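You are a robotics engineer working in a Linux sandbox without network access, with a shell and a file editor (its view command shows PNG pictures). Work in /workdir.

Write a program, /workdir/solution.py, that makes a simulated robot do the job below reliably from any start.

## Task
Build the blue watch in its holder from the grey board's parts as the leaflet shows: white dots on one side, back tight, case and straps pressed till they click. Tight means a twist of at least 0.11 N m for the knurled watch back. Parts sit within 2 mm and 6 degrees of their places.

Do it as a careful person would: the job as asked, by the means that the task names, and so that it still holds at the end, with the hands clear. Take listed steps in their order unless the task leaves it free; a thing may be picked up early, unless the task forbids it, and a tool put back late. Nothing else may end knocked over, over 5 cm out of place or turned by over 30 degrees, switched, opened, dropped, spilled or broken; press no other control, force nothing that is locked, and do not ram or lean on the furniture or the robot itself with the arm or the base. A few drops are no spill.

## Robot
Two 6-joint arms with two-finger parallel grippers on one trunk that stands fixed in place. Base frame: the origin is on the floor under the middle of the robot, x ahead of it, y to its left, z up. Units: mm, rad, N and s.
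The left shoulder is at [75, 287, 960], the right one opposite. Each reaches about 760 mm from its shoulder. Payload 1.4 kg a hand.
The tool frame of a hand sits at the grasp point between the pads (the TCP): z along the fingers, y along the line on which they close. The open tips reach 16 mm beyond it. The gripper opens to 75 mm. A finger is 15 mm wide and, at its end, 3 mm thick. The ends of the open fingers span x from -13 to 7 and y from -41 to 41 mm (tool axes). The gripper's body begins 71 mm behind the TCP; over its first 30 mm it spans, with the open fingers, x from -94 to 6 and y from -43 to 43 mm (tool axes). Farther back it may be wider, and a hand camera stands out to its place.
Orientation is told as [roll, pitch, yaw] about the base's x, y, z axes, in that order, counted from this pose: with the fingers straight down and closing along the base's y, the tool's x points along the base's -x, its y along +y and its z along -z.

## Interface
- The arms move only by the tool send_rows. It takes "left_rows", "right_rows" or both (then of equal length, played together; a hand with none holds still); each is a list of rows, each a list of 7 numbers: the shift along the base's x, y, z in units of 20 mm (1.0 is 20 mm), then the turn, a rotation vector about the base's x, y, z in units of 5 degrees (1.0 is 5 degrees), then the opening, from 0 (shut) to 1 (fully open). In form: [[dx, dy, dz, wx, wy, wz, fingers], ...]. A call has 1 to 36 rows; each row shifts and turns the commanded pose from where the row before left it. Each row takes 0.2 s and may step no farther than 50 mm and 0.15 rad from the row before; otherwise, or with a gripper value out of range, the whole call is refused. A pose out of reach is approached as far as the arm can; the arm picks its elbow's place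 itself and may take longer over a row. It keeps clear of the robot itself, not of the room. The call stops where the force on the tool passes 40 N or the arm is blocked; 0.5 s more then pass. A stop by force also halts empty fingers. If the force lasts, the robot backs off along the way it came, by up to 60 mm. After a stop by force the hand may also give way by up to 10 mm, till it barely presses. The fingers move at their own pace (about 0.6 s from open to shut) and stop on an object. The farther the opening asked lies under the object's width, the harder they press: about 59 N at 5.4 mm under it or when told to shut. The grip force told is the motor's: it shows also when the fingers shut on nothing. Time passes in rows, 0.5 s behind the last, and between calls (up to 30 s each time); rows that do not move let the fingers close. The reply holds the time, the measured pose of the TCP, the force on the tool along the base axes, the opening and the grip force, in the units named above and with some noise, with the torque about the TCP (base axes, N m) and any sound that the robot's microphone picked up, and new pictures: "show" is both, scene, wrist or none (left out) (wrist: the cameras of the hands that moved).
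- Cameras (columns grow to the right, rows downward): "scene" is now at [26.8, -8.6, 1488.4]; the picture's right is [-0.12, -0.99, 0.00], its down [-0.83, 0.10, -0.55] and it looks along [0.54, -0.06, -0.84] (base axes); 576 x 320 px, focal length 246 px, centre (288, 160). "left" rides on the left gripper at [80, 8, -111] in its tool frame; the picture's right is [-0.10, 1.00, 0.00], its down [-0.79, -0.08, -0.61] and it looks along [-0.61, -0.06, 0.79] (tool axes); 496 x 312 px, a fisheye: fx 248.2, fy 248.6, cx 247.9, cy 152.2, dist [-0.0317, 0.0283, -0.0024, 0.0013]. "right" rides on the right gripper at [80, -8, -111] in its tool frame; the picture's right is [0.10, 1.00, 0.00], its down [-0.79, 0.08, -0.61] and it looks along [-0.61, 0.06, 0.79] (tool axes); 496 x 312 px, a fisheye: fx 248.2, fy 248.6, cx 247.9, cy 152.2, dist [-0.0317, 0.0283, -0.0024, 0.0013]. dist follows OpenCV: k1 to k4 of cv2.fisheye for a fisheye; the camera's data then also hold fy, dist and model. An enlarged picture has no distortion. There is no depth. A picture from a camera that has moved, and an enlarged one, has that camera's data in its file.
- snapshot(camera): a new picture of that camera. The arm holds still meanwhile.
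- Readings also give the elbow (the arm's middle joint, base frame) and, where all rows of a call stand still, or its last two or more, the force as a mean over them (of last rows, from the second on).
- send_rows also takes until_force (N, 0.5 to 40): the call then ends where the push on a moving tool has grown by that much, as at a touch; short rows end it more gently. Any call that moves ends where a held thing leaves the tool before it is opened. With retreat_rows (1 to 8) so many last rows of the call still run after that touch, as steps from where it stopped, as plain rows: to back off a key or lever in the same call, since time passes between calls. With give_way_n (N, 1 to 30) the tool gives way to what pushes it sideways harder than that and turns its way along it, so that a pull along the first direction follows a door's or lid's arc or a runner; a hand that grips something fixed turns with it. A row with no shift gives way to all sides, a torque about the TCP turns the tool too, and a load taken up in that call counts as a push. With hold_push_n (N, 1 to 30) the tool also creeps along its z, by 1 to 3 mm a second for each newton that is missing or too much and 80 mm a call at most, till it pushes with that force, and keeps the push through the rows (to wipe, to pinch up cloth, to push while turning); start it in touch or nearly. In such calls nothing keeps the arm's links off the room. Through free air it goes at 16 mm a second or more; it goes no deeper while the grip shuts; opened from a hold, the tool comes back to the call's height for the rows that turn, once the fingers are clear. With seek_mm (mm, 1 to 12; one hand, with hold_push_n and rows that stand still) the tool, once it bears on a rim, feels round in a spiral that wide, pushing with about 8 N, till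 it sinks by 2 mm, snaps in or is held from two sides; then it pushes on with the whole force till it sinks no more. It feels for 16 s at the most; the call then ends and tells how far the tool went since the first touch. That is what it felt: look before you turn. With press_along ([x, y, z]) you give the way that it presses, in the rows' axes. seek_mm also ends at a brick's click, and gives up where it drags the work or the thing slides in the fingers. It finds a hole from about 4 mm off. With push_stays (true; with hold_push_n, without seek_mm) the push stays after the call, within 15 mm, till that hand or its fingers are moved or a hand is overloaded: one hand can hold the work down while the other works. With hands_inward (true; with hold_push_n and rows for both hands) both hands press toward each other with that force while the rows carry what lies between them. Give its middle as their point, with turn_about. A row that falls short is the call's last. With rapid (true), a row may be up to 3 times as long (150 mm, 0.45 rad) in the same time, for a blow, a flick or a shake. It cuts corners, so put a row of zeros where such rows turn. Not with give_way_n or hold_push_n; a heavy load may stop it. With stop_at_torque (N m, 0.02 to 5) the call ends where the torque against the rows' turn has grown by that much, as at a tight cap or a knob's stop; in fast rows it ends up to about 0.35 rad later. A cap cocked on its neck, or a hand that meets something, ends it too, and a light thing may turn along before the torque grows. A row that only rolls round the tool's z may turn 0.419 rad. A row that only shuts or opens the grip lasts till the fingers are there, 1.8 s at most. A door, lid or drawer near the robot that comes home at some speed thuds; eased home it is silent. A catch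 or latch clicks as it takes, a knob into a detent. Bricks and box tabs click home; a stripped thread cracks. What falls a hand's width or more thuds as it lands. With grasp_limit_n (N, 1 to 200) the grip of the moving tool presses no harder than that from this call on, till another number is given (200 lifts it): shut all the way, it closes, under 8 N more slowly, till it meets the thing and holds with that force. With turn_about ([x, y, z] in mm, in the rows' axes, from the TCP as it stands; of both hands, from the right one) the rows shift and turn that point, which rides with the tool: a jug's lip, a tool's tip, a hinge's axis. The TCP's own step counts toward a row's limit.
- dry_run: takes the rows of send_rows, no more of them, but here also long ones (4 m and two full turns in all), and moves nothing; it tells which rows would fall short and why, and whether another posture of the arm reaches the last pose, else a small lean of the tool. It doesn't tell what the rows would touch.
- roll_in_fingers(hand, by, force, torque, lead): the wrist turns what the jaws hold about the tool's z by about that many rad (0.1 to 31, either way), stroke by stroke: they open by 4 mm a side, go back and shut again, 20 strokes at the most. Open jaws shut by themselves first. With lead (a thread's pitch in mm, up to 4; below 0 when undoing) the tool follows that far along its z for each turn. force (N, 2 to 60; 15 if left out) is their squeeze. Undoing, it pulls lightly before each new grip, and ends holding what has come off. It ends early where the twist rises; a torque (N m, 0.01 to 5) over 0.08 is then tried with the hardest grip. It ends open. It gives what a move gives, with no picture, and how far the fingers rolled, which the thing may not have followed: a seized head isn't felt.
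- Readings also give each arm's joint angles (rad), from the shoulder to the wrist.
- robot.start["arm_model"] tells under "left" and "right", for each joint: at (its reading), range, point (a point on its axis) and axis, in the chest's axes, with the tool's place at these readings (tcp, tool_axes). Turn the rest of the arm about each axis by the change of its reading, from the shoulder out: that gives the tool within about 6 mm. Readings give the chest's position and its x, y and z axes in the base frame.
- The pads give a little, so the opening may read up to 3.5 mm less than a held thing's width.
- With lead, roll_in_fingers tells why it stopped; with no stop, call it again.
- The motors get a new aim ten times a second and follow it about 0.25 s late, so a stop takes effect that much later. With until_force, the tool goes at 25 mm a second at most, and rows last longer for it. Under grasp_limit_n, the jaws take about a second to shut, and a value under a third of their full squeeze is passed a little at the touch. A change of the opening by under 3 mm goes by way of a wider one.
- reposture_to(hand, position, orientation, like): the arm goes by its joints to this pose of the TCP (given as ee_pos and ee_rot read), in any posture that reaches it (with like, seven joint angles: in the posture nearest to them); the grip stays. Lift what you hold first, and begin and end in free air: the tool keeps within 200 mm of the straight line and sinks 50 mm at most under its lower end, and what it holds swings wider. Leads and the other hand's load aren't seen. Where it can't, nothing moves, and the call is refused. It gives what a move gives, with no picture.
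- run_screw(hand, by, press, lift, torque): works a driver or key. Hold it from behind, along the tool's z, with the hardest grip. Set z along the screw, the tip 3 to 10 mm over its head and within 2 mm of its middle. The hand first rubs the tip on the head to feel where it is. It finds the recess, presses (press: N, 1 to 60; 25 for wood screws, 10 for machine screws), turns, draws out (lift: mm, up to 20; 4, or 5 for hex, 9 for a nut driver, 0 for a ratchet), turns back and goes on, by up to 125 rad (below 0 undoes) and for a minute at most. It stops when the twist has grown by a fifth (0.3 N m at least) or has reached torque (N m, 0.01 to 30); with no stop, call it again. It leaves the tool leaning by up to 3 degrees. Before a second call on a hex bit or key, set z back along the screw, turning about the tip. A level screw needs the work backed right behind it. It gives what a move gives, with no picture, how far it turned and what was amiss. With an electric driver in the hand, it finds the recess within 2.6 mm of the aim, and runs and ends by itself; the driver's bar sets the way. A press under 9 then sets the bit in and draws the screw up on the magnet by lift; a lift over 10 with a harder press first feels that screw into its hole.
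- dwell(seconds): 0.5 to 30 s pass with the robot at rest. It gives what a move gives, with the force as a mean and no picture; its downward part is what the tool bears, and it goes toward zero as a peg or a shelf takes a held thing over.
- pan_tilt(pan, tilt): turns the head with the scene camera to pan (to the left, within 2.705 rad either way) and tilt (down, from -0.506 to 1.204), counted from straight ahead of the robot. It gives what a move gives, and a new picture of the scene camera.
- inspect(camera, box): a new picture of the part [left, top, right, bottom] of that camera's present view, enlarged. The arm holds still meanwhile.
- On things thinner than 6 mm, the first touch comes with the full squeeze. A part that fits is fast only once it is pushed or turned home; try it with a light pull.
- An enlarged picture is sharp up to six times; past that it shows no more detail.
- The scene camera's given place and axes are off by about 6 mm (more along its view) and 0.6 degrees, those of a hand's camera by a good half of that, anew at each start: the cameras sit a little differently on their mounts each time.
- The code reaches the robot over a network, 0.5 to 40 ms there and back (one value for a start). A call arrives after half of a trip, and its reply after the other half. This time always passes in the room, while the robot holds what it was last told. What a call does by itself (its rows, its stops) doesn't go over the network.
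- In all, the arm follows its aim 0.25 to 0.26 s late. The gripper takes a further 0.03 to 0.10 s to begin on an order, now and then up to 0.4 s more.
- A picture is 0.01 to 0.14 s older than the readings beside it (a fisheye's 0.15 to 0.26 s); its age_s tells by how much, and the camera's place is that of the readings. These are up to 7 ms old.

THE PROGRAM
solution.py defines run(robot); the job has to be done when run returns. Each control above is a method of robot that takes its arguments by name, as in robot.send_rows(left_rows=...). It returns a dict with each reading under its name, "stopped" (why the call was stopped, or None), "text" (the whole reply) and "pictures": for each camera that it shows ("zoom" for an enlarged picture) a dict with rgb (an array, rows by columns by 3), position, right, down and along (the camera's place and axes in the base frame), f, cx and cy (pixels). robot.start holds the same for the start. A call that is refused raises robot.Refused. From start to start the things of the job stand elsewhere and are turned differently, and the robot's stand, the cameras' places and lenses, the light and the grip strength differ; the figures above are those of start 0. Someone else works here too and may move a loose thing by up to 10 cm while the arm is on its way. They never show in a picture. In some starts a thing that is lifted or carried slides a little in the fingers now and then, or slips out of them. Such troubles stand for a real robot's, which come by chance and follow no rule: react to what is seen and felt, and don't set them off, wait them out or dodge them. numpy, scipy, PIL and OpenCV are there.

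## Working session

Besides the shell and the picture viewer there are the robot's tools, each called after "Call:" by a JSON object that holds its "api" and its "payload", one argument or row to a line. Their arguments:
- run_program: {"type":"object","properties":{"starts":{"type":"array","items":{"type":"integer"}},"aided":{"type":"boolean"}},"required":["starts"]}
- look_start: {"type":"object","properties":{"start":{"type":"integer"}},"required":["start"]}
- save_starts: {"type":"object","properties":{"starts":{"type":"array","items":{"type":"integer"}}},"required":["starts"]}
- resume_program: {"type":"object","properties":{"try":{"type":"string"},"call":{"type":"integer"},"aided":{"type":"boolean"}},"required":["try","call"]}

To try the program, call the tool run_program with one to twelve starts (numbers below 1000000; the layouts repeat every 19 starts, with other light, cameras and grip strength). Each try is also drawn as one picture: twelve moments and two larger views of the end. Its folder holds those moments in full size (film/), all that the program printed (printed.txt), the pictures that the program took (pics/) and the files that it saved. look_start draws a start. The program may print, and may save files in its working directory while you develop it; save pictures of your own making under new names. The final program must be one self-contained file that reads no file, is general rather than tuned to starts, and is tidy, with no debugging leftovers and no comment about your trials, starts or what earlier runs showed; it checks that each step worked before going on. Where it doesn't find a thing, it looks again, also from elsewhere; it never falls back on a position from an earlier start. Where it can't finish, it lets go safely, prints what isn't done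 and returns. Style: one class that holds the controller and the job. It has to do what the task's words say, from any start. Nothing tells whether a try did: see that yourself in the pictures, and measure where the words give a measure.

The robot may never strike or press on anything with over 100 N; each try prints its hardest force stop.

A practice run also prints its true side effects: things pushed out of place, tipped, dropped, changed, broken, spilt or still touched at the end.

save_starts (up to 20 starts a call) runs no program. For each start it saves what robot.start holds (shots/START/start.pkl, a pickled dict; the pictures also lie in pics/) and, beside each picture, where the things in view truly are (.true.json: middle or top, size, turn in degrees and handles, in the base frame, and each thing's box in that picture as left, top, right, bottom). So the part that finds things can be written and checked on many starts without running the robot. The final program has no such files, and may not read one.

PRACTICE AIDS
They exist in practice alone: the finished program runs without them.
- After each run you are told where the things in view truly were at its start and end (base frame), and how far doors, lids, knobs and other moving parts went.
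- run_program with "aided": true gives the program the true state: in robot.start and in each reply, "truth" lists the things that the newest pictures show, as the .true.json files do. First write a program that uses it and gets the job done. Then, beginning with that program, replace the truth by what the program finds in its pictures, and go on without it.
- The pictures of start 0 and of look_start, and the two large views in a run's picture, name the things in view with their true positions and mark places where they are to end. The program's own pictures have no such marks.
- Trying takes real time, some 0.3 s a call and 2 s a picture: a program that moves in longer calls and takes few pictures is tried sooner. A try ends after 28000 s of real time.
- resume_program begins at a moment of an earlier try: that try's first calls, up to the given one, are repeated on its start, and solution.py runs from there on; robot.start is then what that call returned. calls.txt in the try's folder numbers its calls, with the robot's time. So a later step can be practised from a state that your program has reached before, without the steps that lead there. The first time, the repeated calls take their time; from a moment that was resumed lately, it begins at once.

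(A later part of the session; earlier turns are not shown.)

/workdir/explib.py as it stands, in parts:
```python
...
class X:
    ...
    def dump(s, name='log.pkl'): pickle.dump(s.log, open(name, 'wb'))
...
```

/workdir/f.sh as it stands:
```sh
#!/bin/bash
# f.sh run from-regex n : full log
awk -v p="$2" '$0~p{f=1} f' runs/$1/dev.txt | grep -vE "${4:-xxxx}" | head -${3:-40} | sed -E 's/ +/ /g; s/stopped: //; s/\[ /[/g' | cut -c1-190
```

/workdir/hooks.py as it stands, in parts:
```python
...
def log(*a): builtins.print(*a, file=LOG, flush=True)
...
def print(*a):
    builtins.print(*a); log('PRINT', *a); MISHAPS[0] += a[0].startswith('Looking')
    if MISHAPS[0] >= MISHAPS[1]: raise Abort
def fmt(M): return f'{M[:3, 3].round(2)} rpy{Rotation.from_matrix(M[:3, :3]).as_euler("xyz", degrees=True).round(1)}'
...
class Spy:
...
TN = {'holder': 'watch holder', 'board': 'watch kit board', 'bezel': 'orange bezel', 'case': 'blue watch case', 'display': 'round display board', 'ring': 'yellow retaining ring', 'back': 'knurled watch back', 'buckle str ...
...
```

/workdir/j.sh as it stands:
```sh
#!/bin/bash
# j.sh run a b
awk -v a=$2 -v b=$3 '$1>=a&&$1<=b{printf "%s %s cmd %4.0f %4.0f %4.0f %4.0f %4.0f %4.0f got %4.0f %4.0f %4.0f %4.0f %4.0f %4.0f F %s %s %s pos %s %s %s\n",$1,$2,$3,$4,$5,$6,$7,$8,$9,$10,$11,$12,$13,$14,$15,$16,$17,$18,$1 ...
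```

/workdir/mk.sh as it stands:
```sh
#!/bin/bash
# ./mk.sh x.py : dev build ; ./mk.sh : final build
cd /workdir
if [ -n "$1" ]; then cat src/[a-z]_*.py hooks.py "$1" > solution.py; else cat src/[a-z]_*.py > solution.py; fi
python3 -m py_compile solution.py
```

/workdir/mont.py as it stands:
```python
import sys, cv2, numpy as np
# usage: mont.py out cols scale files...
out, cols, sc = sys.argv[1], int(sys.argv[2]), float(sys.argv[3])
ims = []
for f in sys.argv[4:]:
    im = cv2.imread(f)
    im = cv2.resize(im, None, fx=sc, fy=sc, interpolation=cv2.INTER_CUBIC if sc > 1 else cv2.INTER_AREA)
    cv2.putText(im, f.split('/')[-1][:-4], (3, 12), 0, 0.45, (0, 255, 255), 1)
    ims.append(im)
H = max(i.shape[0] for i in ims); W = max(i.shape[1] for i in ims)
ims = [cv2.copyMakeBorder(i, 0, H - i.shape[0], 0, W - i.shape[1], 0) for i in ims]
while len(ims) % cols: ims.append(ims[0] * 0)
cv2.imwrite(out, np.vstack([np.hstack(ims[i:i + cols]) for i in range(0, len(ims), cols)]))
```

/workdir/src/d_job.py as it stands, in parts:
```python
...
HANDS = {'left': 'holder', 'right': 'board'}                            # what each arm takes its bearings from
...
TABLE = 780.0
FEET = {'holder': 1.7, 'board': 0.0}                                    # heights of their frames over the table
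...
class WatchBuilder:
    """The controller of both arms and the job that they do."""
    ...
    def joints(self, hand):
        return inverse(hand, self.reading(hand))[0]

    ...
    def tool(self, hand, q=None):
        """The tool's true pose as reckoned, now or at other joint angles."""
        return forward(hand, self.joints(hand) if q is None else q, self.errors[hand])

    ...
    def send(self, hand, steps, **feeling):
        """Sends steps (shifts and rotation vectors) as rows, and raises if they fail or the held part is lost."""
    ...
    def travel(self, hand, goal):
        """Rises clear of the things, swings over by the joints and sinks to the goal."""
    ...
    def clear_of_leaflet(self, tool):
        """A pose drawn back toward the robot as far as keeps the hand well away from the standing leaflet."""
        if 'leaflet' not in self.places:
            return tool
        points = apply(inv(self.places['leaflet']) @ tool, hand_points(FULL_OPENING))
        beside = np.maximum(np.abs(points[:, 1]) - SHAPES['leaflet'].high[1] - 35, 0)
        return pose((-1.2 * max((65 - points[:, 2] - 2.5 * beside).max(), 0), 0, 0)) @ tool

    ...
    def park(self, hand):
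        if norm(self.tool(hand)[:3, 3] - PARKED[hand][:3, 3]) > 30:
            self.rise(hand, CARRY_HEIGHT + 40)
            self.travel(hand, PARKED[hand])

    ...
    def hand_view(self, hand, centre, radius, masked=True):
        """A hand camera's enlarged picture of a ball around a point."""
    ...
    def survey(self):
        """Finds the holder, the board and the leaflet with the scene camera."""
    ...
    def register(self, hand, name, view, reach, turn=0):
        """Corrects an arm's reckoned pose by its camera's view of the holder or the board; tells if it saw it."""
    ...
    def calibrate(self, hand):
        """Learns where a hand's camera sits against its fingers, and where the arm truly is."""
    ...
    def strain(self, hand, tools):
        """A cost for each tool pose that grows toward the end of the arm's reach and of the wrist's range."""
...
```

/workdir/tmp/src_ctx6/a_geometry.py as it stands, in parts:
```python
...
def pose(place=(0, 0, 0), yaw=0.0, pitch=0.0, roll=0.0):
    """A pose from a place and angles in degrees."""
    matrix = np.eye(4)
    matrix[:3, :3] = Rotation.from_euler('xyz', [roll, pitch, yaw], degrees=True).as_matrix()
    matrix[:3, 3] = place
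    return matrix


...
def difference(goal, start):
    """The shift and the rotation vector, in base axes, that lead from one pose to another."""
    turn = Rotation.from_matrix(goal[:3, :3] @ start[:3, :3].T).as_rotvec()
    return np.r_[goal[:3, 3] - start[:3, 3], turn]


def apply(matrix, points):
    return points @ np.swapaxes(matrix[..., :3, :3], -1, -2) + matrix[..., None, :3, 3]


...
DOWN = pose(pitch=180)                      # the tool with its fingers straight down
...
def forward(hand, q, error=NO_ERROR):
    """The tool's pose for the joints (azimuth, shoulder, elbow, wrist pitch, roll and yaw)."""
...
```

```bash
cd /workdir && cat > t21.py <<'E'
import re,glob,sys,collections,numpy as np
S=collections.defaultdict(list)
for d in sorted(glob.glob(sys.argv[1])):
    ctx=''
    for l in open(d+'/dev.txt'):
        if l[0] not in ' P': ctx=l.split()[0]
        m=re.match(r'\s+\[([\d, ]+)\] search (.+?) n=(\d+) r=(.+?) score ([\d.-]+)',l)
        if m and m[2] not in('holder','board','leaflet') and ctx in('calibrate','spot','take','examine'): S[m[2],ctx,m[4]].append((float(m[5]),d[5:].replace('_start','/')+':'+m[1]))
for k in sorted(S):
    v=sorted(S[k]); print(k,len(v),'med',v[len(v)//2][0],'low',[f'{a}@{b}' for a,b in v[:3]])
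E
python3 t21.py 'runs/038_start*' | cut -c1-170; ./f.sh 038_start12 'take left display' 46 'plan|search holder|search board|leaflet|fingers' | cut -c1-150
```

```text
('back', 'calibrate', '8') 14 med 1.74 low ['0.84@038/12:51', '1.64@038/5:6', '1.65@038/5:73']
('back', 'examine', '1.5') 13 med 1.68 low ['1.51@038/4:84, 85', '1.6@038/14:63, 64', '1.62@038/14:53, 54']
('back', 'examine', '8') 13 med 1.68 low ['1.52@038/4:84, 85', '1.6@038/14:63, 64', '1.62@038/14:53, 54']
('back', 'spot', '(155, 290)') 1 med 1.8 low ['1.8@038/12:53']
('back', 'take', '25') 12 med 1.77 low ['1.6@038/14:47', '1.6@038/14:47', '1.63@038/8:49']
('back', 'take', '8') 14 med 1.64 low ['1.57@038/4:78', '1.57@038/4:78', '1.61@038/14:48']
('bezel', 'calibrate', '8') 8 med 1.82 low ['1.6@038/8:6', '1.72@038/5:6', '1.75@038/12:6']
('bezel', 'examine', '1.5') 8 med 1.87 low ['1.84@038/8:13, 14', '1.85@038/0:17, 18', '1.85@038/12:16, 17']
('bezel', 'examine', '8') 8 med 1.87 low ['1.84@038/8:13, 14', '1.85@038/0:17, 18', '1.85@038/12:16, 17']
('bezel', 'take', '25') 13 med 1.94 low ['1.9@038/0:8', '1.9@038/12:8', '1.93@038/4:8']
('bezel', 'take', '8') 13 med 1.94 low ['1.89@038/0:9', '1.9@038/12:12', '1.92@038/0:12']
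('buckle strap', 'calibrate', '8') 14 med 1.74 low ['1.7@038/5:73', '1.71@038/8:6', '1.73@038/12:42']
('buckle strap', 'examine', '1.5') 6 med 1.91 low ['1.87@038/0:82, 83', '1.9@038/14:74, 75', '1.9@038/5:131, 132']
('buckle strap', 'examine', '8') 6 med 1.91 low ['1.87@038/0:82, 83', '1.89@038/4:107, 108', '1.9@038/5:131, 132']
('buckle strap', 'take', '25') 12 med 2.04 low ['2.02@038/14:65', '2.02@038/3:101', '2.02@038/5:125']
('buckle strap', 'take', '8') 12 med 2.05 low ['1.99@038/14:66', '1.99@038/8:69', '2.04@038/14:69']
('case', 'examine', '1.5') 8 med 1.85 low ['1.82@038/0:26, 27', '1.82@038/14:24, 25', '1.83@038/5:27, 28']
('case', 'examine', '2') 101 med 1.77 low ['0.25@038/6:79', '1.28@038/4:85', '1.29@038/4:84']
('case', 'examine', '8') 8 med 1.85 low ['1.82@038/0:26, 27', '1.82@038/14:24, 25', '1.83@038/5:27, 28']
('case', 'spot', '(155, 290)') 8 med 1.65 low ['1.39@038/3:7', '1.43@038/0:7', '1.45@038/14:7']
('case', 'take', '25') 16 med 1.95 low ['1.51@038/3:20', '1.88@038/12:21', '1.89@038/12:18']
('case', 'take', '8') 15 med 1.9 low ['1.74@038/12:22', '1.74@038/3:21', '1.82@038/5:23']
('closed case', 'examine', '3') 22 med 1.52 low ['1.4@038/0:83', '1.43@038/14:75', '1.43@038/14:89']
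('display', 'calibrate', '8') 12 med 1.82 low ['0.78@038/12:51', '0.85@038/6:69', '0.87@038/6:60']
('display', 'examine', '1.5') 25 med 1.73 low ['1.47@038/3:38, 39', '1.58@038/3:42, 43', '1.65@038/4:55, 56']
('display', 'examine', '8') 25 med 1.85 low ['1.54@038/3:38, 39', '1.56@038/3:42, 43', '1.62@038/14:39, 40']
('display', 'spot', '(155, 290)') 4 med 1.95 low ['1.42@038/12:43', '1.42@038/12:52', '1.95@038/6:70']
('display', 'take', '25') 23 med 2.07 low ['1.31@038/12:44', '1.33@038/12:44', '1.46@038/12:54']
('display', 'take', '8') 23 med 2.03 low ['1.3@038/12:45', '1.4@038/12:55', '1.41@038/12:55']
('holed strap', 'calibrate', '8') 14 med 2.11 low ['1.56@038/12:51', '1.83@038/0:6', '1.94@038/8:6']
('holed strap', 'examine', '1.5') 5 med 1.9 low ['1.86@038/8:90, 91', '1.88@038/0:99, 100', '1.9@038/14:88, 89']
('holed strap', 'examine', '8') 5 med 1.93 low ['1.88@038/8:90, 91', '1.91@038/14:88, 89', '1.93@038/0:99, 100']
('holed strap', 'take', '25') 12 med 2.65 low ['2.49@038/5:135', '2.51@038/8:84', '2.54@038/3:113']
('holed strap', 'take', '8') 12 med 2.59 low ['2.51@038/3:114', '2.52@038/5:136', '2.57@038/14:82']
('ring', 'calibrate', '8') 14 med 1.61 low ['1.25@038/3:6', '1.44@038/12:42', '1.45@038/12:6']
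('ring', 'examine', '1.5') 12 med 1.56 low ['1.48@038/14:45, 46', '1.48@038/8:47, 48', '1.54@038/3:52, 53']
('ring', 'examine', '8') 12 med 1.66 low ['1.22@038/14:45, 46', '1.28@038/0:51, 52', '1.3@038/5:91, 92']
('ring', 'take', '25') 9 med 1.94 low ['1.88@038/14:41', '1.93@038/0:43', '1.93@038/0:46']
('ring', 'take', '8') 9 med 1.92 low ['1.85@038/14:42', '1.89@038/5:85', '1.9@038/8:44']
take left display @call 324 t=523.2 real 507
 [35] search display n=49 r=25 score 1.98 [432.29 161.25 778.13] rpy[0.6 -0.1 43.8] moved [16.6 -24.43 -1.87] 3.8s
 [36] search display n=9 r=8 score 1.97 [432.22 160.97 780.87] rpy[0.5 -0.1 43.7] moved [-0.07 -0.28 0.87] 1.3s
 settle False in 5: miss [0.25 0.46 -4.31 -0.26 -0.04 0.23] F 3.6
 settle False in 2: miss [0.17 0.38 -8.34 -0.11 0.25 -0.05] F 5.0
PRINT Looking again, since the left hand missed the display.
survey @call 343 t=550.7 real 531
calibrate left @call 351 t=562.1 real 563
 errors [-5.8 -2.47 3.82 1.37 -2.3 -5.65] mount [77.79 6.26 -106.34]
calibrate right @call 357 t=591.5 real 584
 errors [-8.1 2.85 -5.43 0.25 5.34 3.44] mount [78.07 -8.66 -107.12]
 [42] search display n=1 r=8 score 0.94 [571.31 -354.01 793.43] rpy[-0. -0. 5.3] moved [11.64 -4.99 0. ] 0.3s
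 [42] search ring n=1 r=8 score 1.44 [489.04 -181.85 793.42] rpy[0. 0. 2.] moved [2.41 -0.32 -0.01] 0.2s
 [42] search back n=1 r=8 score 1.74 [488.13 -254.8 793.4 ] rpy[0. 0. 2.] moved [-1.18 1.67 -0.03] 0.3s
 [42] search buckle strap n=1 r=8 score 1.73 [490.57 -305.1 793.43] rpy[0. 0. 1.4] moved [-0.02 1.36 -0.01] 0.2s
 [42] search holed strap n=1 r=8 score 2.10 [439.26 -247.14 793.38] rpy[0.1 0. 1.7] moved [0.78 1.15 -0.06] 0.3s
spot display @call 363 t=605.4 real 598
 [43] search display n=36 r=(155, 290) score 1.42 [495.79 -264.17 782.43] rpy[-0. -0. -176.2] moved [4.63 1.89 -0. ] 6.0s
mount display @call 364 t=605.4 real 605
take right display @call 364 t=605.4 real 608
 [44] search display n=49 r=25 score 1.33 [499.86 -257.32 773.48] rpy[0.1 -5.2 -177.2] moved [6.47 5.5 -12.52] 2.7s
 [44] search display n=189 r=25 score 1.31 [499.41 -259.11 780.58] rpy[27.7 2.3 -177.5] moved [6.03 3.71 -5.42] 5.1s
 [45] search display n=9 r=8 score 1.30 [491.55 -265.15 770.39] rpy[0.6 -4.8 174.8] moved [-8.31 -7.83 -3.09] 0.4s
 [45] search display n=81 r=8 score 1.53 [495.67 -263.03 767.33] rpy[-10.6 -13. 177.9] moved [-4.18 -5.71 -6.15] 2.2s
 settle False in 4: miss [-4.22 -2.63 -9.81 0.13 1.16 -0.24] F 8.3
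 settle False in 1: miss [-3.74 -2.43 -15.01 0.13 1.21 -0.24] F 6.2
PRINT Looking again, since the right hand missed the display.
survey @call 382 t=651.2 real 651
 call 384 send_rows t=654.6 None {'right hand out of reach, approached as f': 'row 2 (row 2: joint 4 at its end (1 is at the shoulder); short by 12.0 
 call 385 send_rows t=655.4 None {'right hand out of reach, approached as f': 'row 1 (row 1: joint 4 at its end (1 is at the shoulder); short by 8.0 m
 call 386 send_rows t=656.1 None {'right hand out of reach, approached as f': 'row 1 (row 1: joint 4 at its end (1 is at the shoulder); short by 7.0 m
calibrate left @call 393 t=665.8 real 678
 errors [-6.43 -2.58 3.67 1.28 -2.29 -5.83] mount [77.8 6.24 -106.32]
calibrate right @call 400 t=693.2 real 698
 errors [-7.44 2.99 -6.34 0.08 5.25 3.25] mount [78.48 -8.68 -108.08]
 [51] search display n=1 r=8 score 0.78 [547.78 -348.16 793.41] rpy[-0. 0. -7.6] moved [-9.1 1.88 -0.01] 0.1s
 [51] search ring n=1 r=8 score 1.53 [483.97 -182.4 793.39] rpy[-0. 0. 2.7] moved [1.97 0.96 -0.02] 0.1s
 [51] search back n=1 r=8 score 0.84 [480.31 -262.31 793.41] rpy[0. 0. 2.7] moved [-5.19 -4.02 -0. ] 0.1s
 [51] search buckle strap n=1 r=8 score 1.73 [487.68 -306.96 793.42] rpy[-0. 0. 2.] moved [0.34 1.3 0.01] 0.1s
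 [51] search holed strap n=1 r=8 score 1.56 [432.09 -248.24 793.4 ] rpy[0. 0. 4.9] moved [-2.51 2.42 -0.02] 0.1s
spot display @call 408 t=709.0 real 716
 [52] search display n=36 r=(155, 290) score 1.42 [584.16 -368.42 782.41] rpy[0. 0. -87.2] moved [96.71 -100.68 -0. ] 6.1s
spot back @call 409 t=709.0 real 723
 [53] search back n=1 r=(155, 290) score 1.80 [448.87 -261.91 782.4 ] rpy[0. 0. 0.] moved [-38.59 5.83 -0.02] 1.0s
mount display @call 410 t=709.0 real 727
take right display @call 410 t=709.0 real 730
```

```bash
cd /workdir && python3 mont.py /tmp/m.png 3 1.0 runs/038_start12/v/034.jpg runs/038_start12/v/035.jpg runs/038_start12/v/036.jpg; ./j.sh 038_start12 330 343; ./f.sh 038_start12 'put_down @call 3' 5 | cut -c1-150; grep -E 'search holder' runs/038_start12/dev.txt | sed -n 2,3p; grep 'search leaflet' runs/038_start12/dev.txt | head -1
```

```text
330 l cmd -62 157 -242 168 47 35 got -60 133 -239 166 42 30 F -1.7 0.3 0.1 pos 436.3 161.6 866.1
331 l cmd 0 19 0 0 0 3 got -3 17 -3 4 7 0 F -1.8 0.6 0.2 pos 434.7 162.0 859.9
332 l cmd -5 71 91 -159 -4 4 got -2 74 73 -149 0 2 F -0.1 -0.1 0.8 pos 436.7 160.1 814.6
333 l cmd 0 0 16 -11 0 2 got -2 0 26 -22 0 0 F 0.0 0.2 -0.1 pos 432.5 160.7 809.0
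335 l cmd 0 17 0 -22 11 2 got -0 8 -2 -7 0 5 F -1.3 0.4 3.6 pos 433.5 160.7 805.5
336 l cmd 0 8 0 -4 0 -8 got -0 0 0 0 0 -2 F -1.2 0.6 3.7 pos 433.6 160.9 805.3
337 l cmd 0 8 0 -4 0 0 got 2 2 0 0 0 0 F -3.2 0.8 6.2 pos 433.7 161.1 805.2
338 l cmd 0 7 0 -4 0 0 got -2 2 -3 3 2 0 F -2.9 1.0 7.6 pos 433.7 160.9 805.0
339 l cmd 0 -13 -11 24 -0 0 got -1 0 0 2 0 0 F -2.1 1.1 3.6 pos 433.5 160.6 805.5
340 l cmd 0 0 43 -60 2 7 got 1 -2 3 -5 0 2 F -1.1 1.9 9.5 pos 433.7 161.1 805.0
341 l cmd 0 -16 -14 30 -0 -0 got -0 -2 0 0 0 2 F -0.3 0.1 5.0 pos 433.5 160.7 805.5
put_down @call 37 t=86.4 real 106
 [10] search bezel n=1 r=2.5 score 1.80 [411.89 179.61 809.87] rpy[0.2 -1.5 150.1] moved [-0.14 0.2 0.76] 0.1s
 release [413.88 185.55 787.05] rpy[-1.6 -0.5 150.7] F 3.7
 moved in release [2. -0.5 0.3 -0.1 -0.3 -0.3]
 plan left 0.8
   [2] search holder n=1 r=6 score 2.14 [456.27  13.52 781.49] rpy[ 0.1  0.4 -0.4] moved [ 0.29  0.08 -0.22] 0.5s
   [2] search holder n=1 r=6 score 1.78 [456.26  13.51 781.5 ] rpy[ -0.1  -0.4 179.6] moved [ 0.28  0.07 -0.22] 0.2s
   [1] search leaflet n=13 r=(100, 200) score 1.78 [565.87 159.21 780.82] rpy[ -1.2 -58.5  -8.2] moved [19.6  55.68 -0.68] 0.6s
```

View /tmp/m.png

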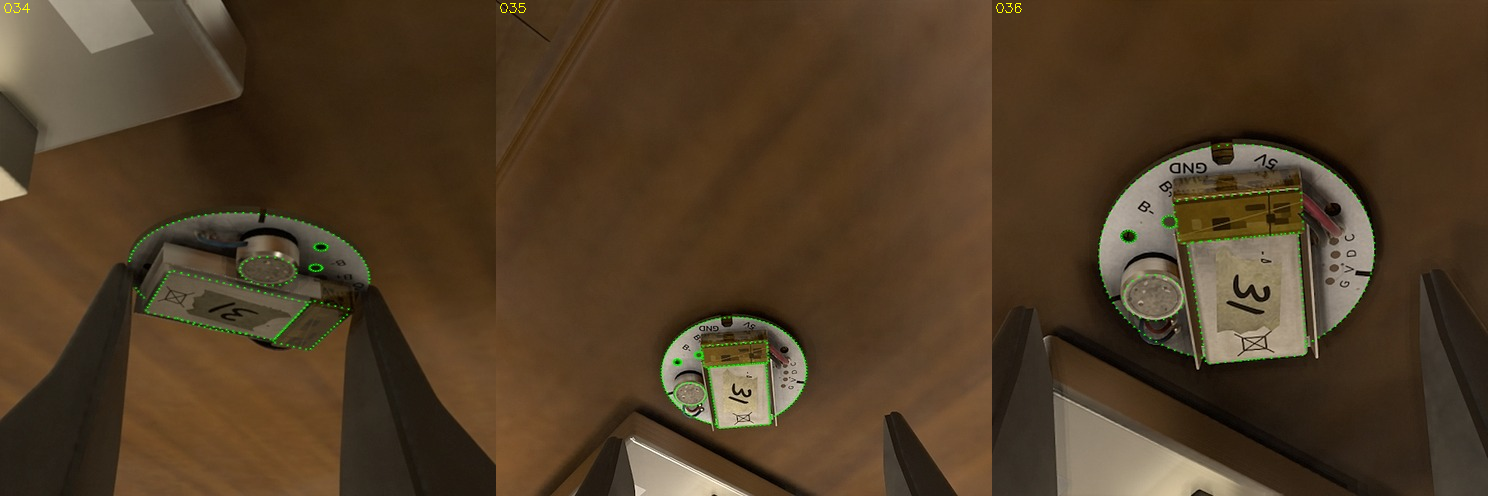

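```bash
cd /workdir && cat > t22.py <<'E'
import re,glob,sys,collections,numpy as np
for d in sorted(glob.glob(sys.argv[1])):
    ctx=''; out=[]; last=None
    for l in open(d+'/dev.txt'):
        if l[0] not in ' P': ctx=l.split()
        m=re.match(r'\s+\[([\d, ]+)\] search (.+?) n=(\d+) r=25 score ([\d.-]+).*moved \[(.*)\]',l)
        if m and ctx[0]=='take' and m[1]!=last:
            last=m[1]; v=np.array(m[5].split(),float); out.append(f'{ctx[1][0]}{m[2][:2]}:{np.hypot(*v[:2]):.0f}/{v[2]:.0f}')
    print(d[5:],*out[:16])
E
python3 t22.py 'runs/03[78]_start*'
```

```text
037_start0 rbe:4/3 lbe:3/3 rca:3/5 lca:4/4 rdi:2/-1 ldi:4/4 rri:2/3 lri:3/4 rba:2/-4 lba:3/3 lba:1/1 lba:9/16 lba:9/16 lba:1/1 lba:9/17 lba:2/-0
037_start12 rbe:8/6 lbe:26/2 rca:17/2 lca:31/1 rdi:6/-2 ldi:30/-2 rri:7/1 lri:29/-1 rba:5/-7 lba:23/-2 rba:28/-3 rba:33/2 rba:29/-2 rba:33/-2 rba:31/-1 rba:32/-1
037_start16 rbe:2/3 lbe:19/4 rca:4/-2 lca:19/1 rdi:2/-2 rdi:3/1 ldi:4/4 rri:6/-3 lri:7/0 rba:3/4 lba:20/-1 rbu:2/-3 lbu:3/3 rho:1/0 lho:13/2
037_start4 lbe:6/5 rca:1/2 lca:1/4 rdi:1/1 ldi:3/4 lri:2/1 rba:2/1 lba:6/3 lba:2/-1 lba:3/2 lba:3/4 lba:2/2 lba:3/5 lba:13/22 lba:2/2 lba:1/1
038_start0 rbe:4/3 lbe:3/4 rca:3/6 lca:5/4 rdi:2/-1 ldi:5/4 rri:3/4 lri:2/4 rba:3/-4 lba:2/4 rbu:2/1 lbu:5/5 rho:1/-1 lho:2/-1
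038_start12 rbe:6/7 lbe:27/1 rca:18/2 lca:29/-3 rdi:7/-3 ldi:30/-2 rdi:8/-13 rdi:8/16
038_start14 lbe:6/1 rca:2/5 lca:8/3 rdi:5/0 ldi:5/5 lri:3/5 lba:5/2 rbu:2/-1 lbu:8/3 rho:0/-1 lho:4/4
038_start3 rbe:1/3 lbe:13/0 lca:9/8 rdi:2/-2 ldi:8/-1 rri:2/-1 lri:13/-0 rba:4/-11 lba:13/-1 rbu:1/-11 lbu:7/-2 rho:1/1 lho:7/2
038_start4 lbe:7/5 rca:1/2 lca:1/4 rdi:1/1 ldi:4/4 lri:3/1 rba:3/4 lba:6/3 rbu:3/-2 lbu:5/3 rho:3/1 lho:4/1
038_start5 rbe:2/2 lbe:12/2 rca:4/0 lca:4/2 rdi:4/-1 ldi:4/3 rri:3/2 lri:7/1 rba:2/-1 lba:4/2 rbu:2/0 lbu:5/4 rho:2/-0 lho:2/3
038_start6 rbe:2/4 lbe:3/-0 rca:3/-0 lca:1/3 rdi:1/-3 ldi:1/4 ldi:5/1 rdi:3/5 ldi:8/1
038_start8 lbe:3/3 rca:7/-1 lca:11/2 rdi:4/1 ldi:11/3 lri:2/1 lba:4/1 rbu:2/-1 lbu:8/2 rho:2/1 lho:6/-0
```

```bash
cd /workdir && cat > x9.py <<'E'

def run(robot):
    b = WatchBuilder(Spy(robot)); b.survey(); out = []; rng = np.random.default_rng(1)
    for h in HANDS: b.calibrate(h)
    log('TRUTH', TRUTH.get(TN['holder']), TRUTH.get(TN['board']), fmt(b.places['holder']), fmt(b.places['board']))
    for h in ('right', 'left'):
        e0 = b.errors[h].copy(); b.openings[h] = 75.; n = 0; last = None
        cands = []
        for _ in range(4000):
            p = np.array([b.edge + rng.uniform(10, 130), rng.uniform(-330, 230) if h == 'right' else rng.uniform(-150, 300), TABLE + rng.uniform(75, 100)])
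            T = pose(p, rng.uniform(-180, 180), rng.uniform(-35, 10)) @ DOWN
            if b.strain(h, T[None])[0] > 5 or norm(b.clear_of_leaflet(T) - T) > .1: continue
            cam = T @ b.mounts[h]; best = None
            for name in FEET:
                x, y, z = apply(inv(cam), b.places[name][None, :3, 3])[0]
                if z > 0 and abs(np.arctan2(x, z)) < .55 and -.45 < np.arctan2(y, z) < .15 and z < 330: best = name
            if best: cands.append((T, best))
            if len(cands) == 14: break
        cands.sort(key=lambda c: c[0][1, 3])
        for T, name in cands:
            try:
                b.travel(h, T); b.send(h, [np.zeros(6)] * 2)
                v = b.hand_view(h, b.places[name][:3, 3], 190); before = b.tool(h)
                ok = b.register(h, name, v, 40, 5)
                out.append(dict(h=h, name=name, ok=ok, score=v.rec[-1]['score'], q=b.joints(h), raw=b.reply[h + '_joint angles'], tool=b.tool(h), e0=e0, places=dict(b.places), truth={k: TRUTH.get(TN[k]) for k in FEET}))
                log('POSE', h, name, ok, np.degrees(b.joints(h)).round(0), (difference(b.tool(h), forward(h, b.joints(h), e0)) * [1, 1, 1, 57, 57, 57]).round(1))
                b.errors[h] = e0.copy()
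            except RuntimeError as e: log('ERR', e)
        b.park(h)
    pickle.dump(out, open('poses.pkl', 'wb'))
E
./mk.sh x9.py
```

```text
(no output)
```

Call:
{"api": "run_program", "payload": {
  "starts": [12,16,3,6],
  "aided": true
}}

```text
start 12: the program ran to its end; ended at 285 s after 136 calls; force stops 0; side effects: none; picture: runs/039_start12/film.png
truly, at the start (base frame, mm): orange bezel middle [559.0, -183.0, 797.0], turned -88.0 degrees; round display board middle [566.0, -352.0, 798.0], turned -88.0 degrees; blue watch case middle [602.0, -545.0, 786.0], turned -176.0 degrees; knurled watch back middle [495.0, -260.0, 798.0], turned -88.0 degrees; buckle strap middle [498.0, -344.0, 797.0], turned -88.0 degrees; holed strap middle [446.0, -299.0, 797.0], turned 92.0 degrees; watch holder middle [460.0, 10.0, 793.0], turned -90.0 degrees; watch kit board middle [507.0, -270.0, 787.0], turned -88.0 degrees; watch leaflet middle [659.0, 137.0, 913.0], turned -98.0 degrees
truly, at the end (base frame, mm): orange bezel middle [559.0, -183.0, 797.0], turned -88.0 degrees; round display board middle [566.0, -352.0, 798.0], turned -88.0 degrees; yellow retaining ring middle [492.0, -185.0, 797.0], turned -88.0 degrees; blue watch case middle [602.0, -545.0, 786.0], turned -176.0 degrees; knurled watch back middle [495.0, -260.0, 798.0], turned -88.0 degrees; buckle strap middle [498.0, -344.0, 797.0], turned -88.0 degrees; holed strap middle [446.0, -299.0, 797.0], turned 92.0 degrees; watch kit board middle [507.0, -270.0, 787.0], turned -88.0 degrees
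truly, parts that move: top gift box lid turns from 0 (shut) to 150 (open) degrees: -0 at the start, -0 to -0 on the way, -0 at the end; bottom gift box lid turns from 0 (shut) to 150 (open) degrees: -0 at the start, -0 to -0 on the way, -0 at the end; test jig power switch slides from 0 (shut) to 12 (open) mm: 0 at the start, 0 to 0 on the way, 0 at the end; test jig clamp turns from 0 (shut) to 100 (open) degrees: -0 at the start, -0 to -0 on the way, -0 at the end

start 16: the program ran to its end; ended at 305 s after 142 calls; force stops 0; side effects: none; picture: runs/039_start16/film.png
truly, at the start (base frame, mm): orange bezel middle [525.0, -331.0, 797.0], turned -94.0 degrees; round display board middle [514.0, -501.0, 798.0], turned -94.0 degrees; yellow retaining ring middle [459.0, -327.0, 797.0], turned -94.0 degrees; blue watch case middle [369.0, -351.0, 791.0], turned 54.0 degrees; knurled watch back middle [453.0, -401.0, 798.0], turned -94.0 degrees; buckle strap middle [448.0, -486.0, 797.0], turned -94.0 degrees; holed strap middle [401.0, -435.0, 797.0], turned 86.0 degrees; watch holder middle [410.0, 10.0, 793.0], turned -90.0 degrees; watch leaflet middle [608.0, 95.0, 913.0], turned -87.0 degrees; watch kit board middle [465.0, -412.0, 787.0], turned -94.0 degrees; test jig power switch middle [645.0, 491.0, 827.0], slid to 0.0 (shut 0.0, open 12.0)
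truly, at the end (base frame, mm): orange bezel middle [525.0, -331.0, 797.0], turned -94.0 degrees; round display board middle [514.0, -501.0, 798.0], turned -94.0 degrees; yellow retaining ring middle [459.0, -327.0, 797.0], turned -94.0 degrees; blue watch case middle [369.0, -351.0, 791.0], turned 54.0 degrees; knurled watch back middle [453.0, -401.0, 798.0], turned -94.0 degrees; buckle strap middle [448.0, -486.0, 797.0], turned -94.0 degrees; holed strap middle [401.0, -435.0, 797.0], turned 86.0 degrees; watch kit board middle [465.0, -412.0, 787.0], turned -94.0 degrees
truly, parts that move: test jig power switch slides from 0 (shut) to 12 (open) mm: 0 at the start, 0 to 0 on the way, 0 at the end; top gift box lid turns from 0 (shut) to 150 (open) degrees: -0 at the start, -0 to -0 on the way, -0 at the end; test jig clamp turns from 0 (shut) to 100 (open) degrees: -0 at the start, -0 to -0 on the way, -0 at the end

start 3: the program ran to its end; ended at 305 s after 148 calls; force stops 0; side effects: none; picture: runs/039_start3/film.png
truly, at the start (base frame, mm): orange bezel middle [563.0, -102.0, 797.0], turned -95.0 degrees; round display board middle [549.0, -272.0, 798.0], turned -95.0 degrees; yellow retaining ring middle [495.0, -97.0, 798.0], turned -95.0 degrees; blue watch case middle [458.0, -87.0, 795.0], turned 5.0 degrees; knurled watch back middle [490.0, -172.0, 798.0], turned -95.0 degrees; buckle strap middle [483.0, -256.0, 797.0], turned -95.0 degrees; holed strap middle [437.0, -205.0, 797.0], turned 85.0 degrees; watch holder middle [460.0, 160.0, 793.0], turned -90.0 degrees; watch kit board middle [501.0, -183.0, 787.0], turned -95.0 degrees
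truly, at the end (base frame, mm): orange bezel middle [563.0, -102.0, 797.0], turned -95.0 degrees; round display board middle [549.0, -272.0, 798.0], turned -95.0 degrees; yellow retaining ring middle [495.0, -97.0, 798.0], turned -95.0 degrees; blue watch case middle [458.0, -87.0, 795.0], turned 5.0 degrees; knurled watch back middle [490.0, -172.0, 798.0], turned -95.0 degrees; buckle strap middle [483.0, -256.0, 797.0], turned -95.0 degrees; holed strap middle [437.0, -205.0, 797.0], turned 85.0 degrees; watch holder middle [460.0, 160.0, 793.0], turned -90.0 degrees; watch leaflet middle [653.0, 296.0, 913.0], turned -90.0 degrees
truly, parts that move: press ram slides from 0 (shut) to 42 (open) mm: 0 at the start, 0 to 0 on the way, 0 at the end

start 6: the program ran to its end; ended at 305 s after 132 calls; force stops 0; side effects: none; picture: runs/039_start6/film.png
truly, at the start (base frame, mm): orange bezel middle [528.0, -136.0, 797.0], turned -90.0 degrees; round display board middle [529.0, -306.0, 798.0], turned -90.0 degrees; yellow retaining ring middle [461.0, -137.0, 797.0], turned -90.0 degrees; blue watch case middle [463.0, -427.0, 786.0], turned 135.0 degrees; knurled watch back middle [462.0, -212.0, 798.0], turned -90.0 degrees; buckle strap middle [462.0, -296.0, 797.0], turned -90.0 degrees; holed strap middle [412.0, -249.0, 797.0], turned 90.0 degrees; watch holder middle [410.0, 60.0, 793.0], turned -90.0 degrees; watch leaflet middle [623.0, 175.0, 913.0], turned -88.0 degrees; watch kit board middle [474.0, -222.0, 787.0], turned -90.0 degrees
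truly, at the end (base frame, mm): orange bezel middle [528.0, -136.0, 797.0], turned -90.0 degrees; round display board middle [529.0, -306.0, 798.0], turned -90.0 degrees; yellow retaining ring middle [461.0, -137.0, 797.0], turned -90.0 degrees; blue watch case middle [463.0, -427.0, 786.0], turned 135.0 degrees; knurled watch back middle [462.0, -212.0, 798.0], turned -90.0 degrees; buckle strap middle [462.0, -296.0, 797.0], turned -90.0 degrees; holed strap middle [412.0, -249.0, 797.0], turned 90.0 degrees; test jig power switch middle [645.0, 541.0, 827.0], slid to 0.0 (shut 0.0, open 12.0); watch kit board middle [474.0, -222.0, 787.0], turned -90.0 degrees
truly, parts that move: test jig power switch slides from 0 (shut) to 12 (open) mm: 0 at the start, 0 to 0 on the way, 0 at the end; test jig erase button slides from 0 (shut) to 2 (open) mm: -0 at the start, -0 to -0 on the way, -0 at the end; bottom gift box lid turns from 0 (shut) to 150 (open) degrees: -0 at the start, -0 to -0 on the way, -0 at the end
```

```bash
cd /workdir && ls && cat mk.sh && wc -l src/*.py && cat src/a_geometry.py
```

```text
__pycache__
bun.py
cal_fing.py
cal_fing2.py
cal_h2.py
cal_h3.py
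cal_holder.py
cal_p2.py
cal_p3.py
cal_parts.py
d.sh
dev.py
devv.py
e1.py
e10.py
e11.py
e12.py
e13.py
e2.py
e3.py
e4.py
e5.py
e6.py
e7.py
e8.py
e9.py
ed.py
eng.py
explib.py
f.sh
hooks.py
j.sh
kin.py
mk.sh
models.py
mont.py
pics
runs
s.sh
shots
solution.py
src
start0
t1.py
t13.py
t14.py
t15.py
t16.py
t17.py
t18.py
t19.py
t2.py
t20.py
t21.py
t22.py
t3.py
t4.py
t5.py
t6.py
t7.py
t8.py
t9.py
t_col.py
t_col2.py
t_scene.py
tmp
v.py
vz.py
x0.py
x1.py
x2.py
x3.py
x4.py
x5.py
x6.py
x7.py
x8.py
x9.py
xl.py
ylib.py
#!/bin/bash
# ./mk.sh x.py : dev build ; ./mk.sh : final build
cd /workdir
if [ -n "$1" ]; then cat src/[a-z]_*.py hooks.py "$1" > solution.py; else cat src/[a-z]_*.py > solution.py; fi
python3 -m py_compile solution.py
  124 src/a_geometry.py
  165 src/b_shapes.py
  217 src/c_vision.py
  746 src/d_job.py
 1252 total
"""Builds the blue watch in its holder.

The scene camera finds the things roughly. The right hand brings each part to a spot that both
arms reach, and the left hand puts it into the holder. All fine work is steered by fitting the
known outlines of holder, parts and fingers to enlarged pictures of the hand cameras.
Lengths are in mm. Poses are 4 x 4 matrices; a thing's frame sits in the middle of its underside.
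"""
from types import SimpleNamespace

import cv2
import numpy as np
from numpy.linalg import inv, norm
from scipy.optimize import least_squares
from scipy.spatial.transform import Rotation


# ---------------------------------------------------------------------------------- geometry

def pose(place=(0, 0, 0), yaw=0.0, pitch=0.0, roll=0.0):
    """A pose from a place and angles in degrees."""
    matrix = np.eye(4)
    matrix[:3, :3] = Rotation.from_euler('xyz', [roll, pitch, yaw], degrees=True).as_matrix()
    matrix[:3, 3] = place
    return matrix


def from_twist(twist):
    matrix = np.eye(4)
    matrix[:3, :3] = Rotation.from_rotvec(twist[3:]).as_matrix()
    matrix[:3, 3] = twist[:3]
    return matrix


def difference(goal, start):
    """The shift and the rotation vector, in base axes, that lead from one pose to another."""
    turn = Rotation.from_matrix(goal[:3, :3] @ start[:3, :3].T).as_rotvec()
    return np.r_[goal[:3, 3] - start[:3, 3], turn]


def apply(matrix, points):
    return points @ np.swapaxes(matrix[..., :3, :3], -1, -2) + matrix[..., None, :3, 3]


def raised(matrix, height):
    return pose((0, 0, height)) @ matrix


def yaw_of(matrix):
    return np.degrees(np.arctan2(matrix[1, 0], matrix[0, 0]))


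def tilt_of(matrix):
    return np.degrees(np.arccos(np.clip(matrix[2, 2], -1, 1)))


def levelled(matrix):
    return pose(matrix[:3, 3], yaw_of(matrix))


def lattice(*axes):
    return np.stack(np.meshgrid(*axes, indexing='ij'), -1).reshape(-1, len(axes)).astype(float)


def spread(reach, step):
    """Evenly spaced values from -reach to reach, zero among them."""
    count = int(round(reach / step))
    return np.arange(-count, count + 1) * step


# -------------------------------------------------------------------------------- kinematics

DOWN = pose(pitch=180)                      # the tool with its fingers straight down
ARM_BASE = {'left': np.array([60.0, 300, 960]), 'right': np.array([60.0, -300, 960])}
SHOULDER, UPPER_ARM, FOREARM, ELBOW_BEND, WRIST = 20.0, 264.0, 252.2, 0.241, 74.0
WRIST_TO_TCP = np.array([44.0, 0, 166.4])
WRIST_LIMITS = np.array([1.536, 1.536, 2.059])

# How a tool stands off its readings: a shift, its lean about and across the arm's direction,
# and an offset of the last joint.
NO_ERROR = np.zeros(6)


def leant(hand, tools, lean):
    """Tool poses leant about their TCP, by angles about and across the direction in which the arm reaches."""
    ahead = (tools[..., :3, 3] - ARM_BASE[hand]) * (1, 1, 0)
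    turns = (lean[0] * ahead + lean[1] * np.cross((0, 0, 1), ahead)) / norm(ahead, axis=-1, keepdims=True)
    tools = tools.copy()
    tools[..., :3, :3] = Rotation.from_rotvec(turns.reshape(-1, 3)).as_matrix().reshape(*turns.shape, 3) @ tools[..., :3, :3]
    return tools


def forward(hand, q, error=NO_ERROR):
    """The tool's pose for the joints (azimuth, shoulder, elbow, wrist pitch, roll and yaw)."""
    pitch, forearm = q[1] + q[2] + q[3] - np.pi, q[1] + q[2] - ELBOW_BEND
    out = SHOULDER + UPPER_ARM * np.sin(q[1]) + FOREARM * np.sin(forearm) - WRIST * np.sin(pitch)
    up = UPPER_ARM * np.cos(q[1]) + FOREARM * np.cos(forearm) - WRIST * np.cos(pitch)
    wrist = from_twist(np.r_[out, 0, up, Rotation.from_euler('YXZ', [pitch, q[4], q[5] + error[5]]).as_rotvec()])
    tool = pose(ARM_BASE[hand], np.degrees(q[0])) @ wrist @ DOWN @ pose(WRIST_TO_TCP)
    return pose(error[:3]) @ leant(hand, tool, error[3:5])


def inverse(hand, tools, error=NO_ERROR, reserve=0.0):
    """The joints for one or many tool poses, and by how much the arm could stretch farther.

    The joints leave the arm at least a reserve to stretch, even if they then fall short.
    """
    tools = leant(hand, pose(-error[:3]) @ tools, -error[3:5])
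    axes = tools[..., :3, :3]
    x, y, z = np.moveaxis(tools[..., :3, 3] - axes @ WRIST_TO_TCP - ARM_BASE[hand], -1, 0)
    azimuth = np.arctan2(y, x)
    cos, sin = np.cos(azimuth)[..., None], np.sin(azimuth)[..., None]
    axes = axes @ DOWN[:3, :3]
    ahead, across = cos * axes[..., 0, :] + sin * axes[..., 1, :], cos * axes[..., 1, :] - sin * axes[..., 0, :]
    pitch = np.arctan2(ahead[..., 2], axes[..., 2, 2])
    roll, yaw = -np.arcsin(across[..., 2]), np.arctan2(across[..., 0], across[..., 1])
    out, up = np.hypot(x, y) - SHOULDER + WRIST * np.sin(pitch), z + WRIST * np.cos(pitch)
    spare = UPPER_ARM + FOREARM - np.hypot(out, up)
    span = UPPER_ARM + FOREARM - np.maximum(spare, reserve)
    bend = np.arccos(np.clip((span ** 2 - UPPER_ARM ** 2 - FOREARM ** 2) / (2 * UPPER_ARM * FOREARM), -1, 1))
    shoulder = np.arctan2(out, up) - np.arctan2(FOREARM * np.sin(bend), UPPER_ARM + FOREARM * np.cos(bend))
    elbow = bend + ELBOW_BEND
    q = np.stack([azimuth, shoulder, elbow, pitch + np.pi - shoulder - elbow, roll, yaw - error[5]], -1)
    return q, spare
```

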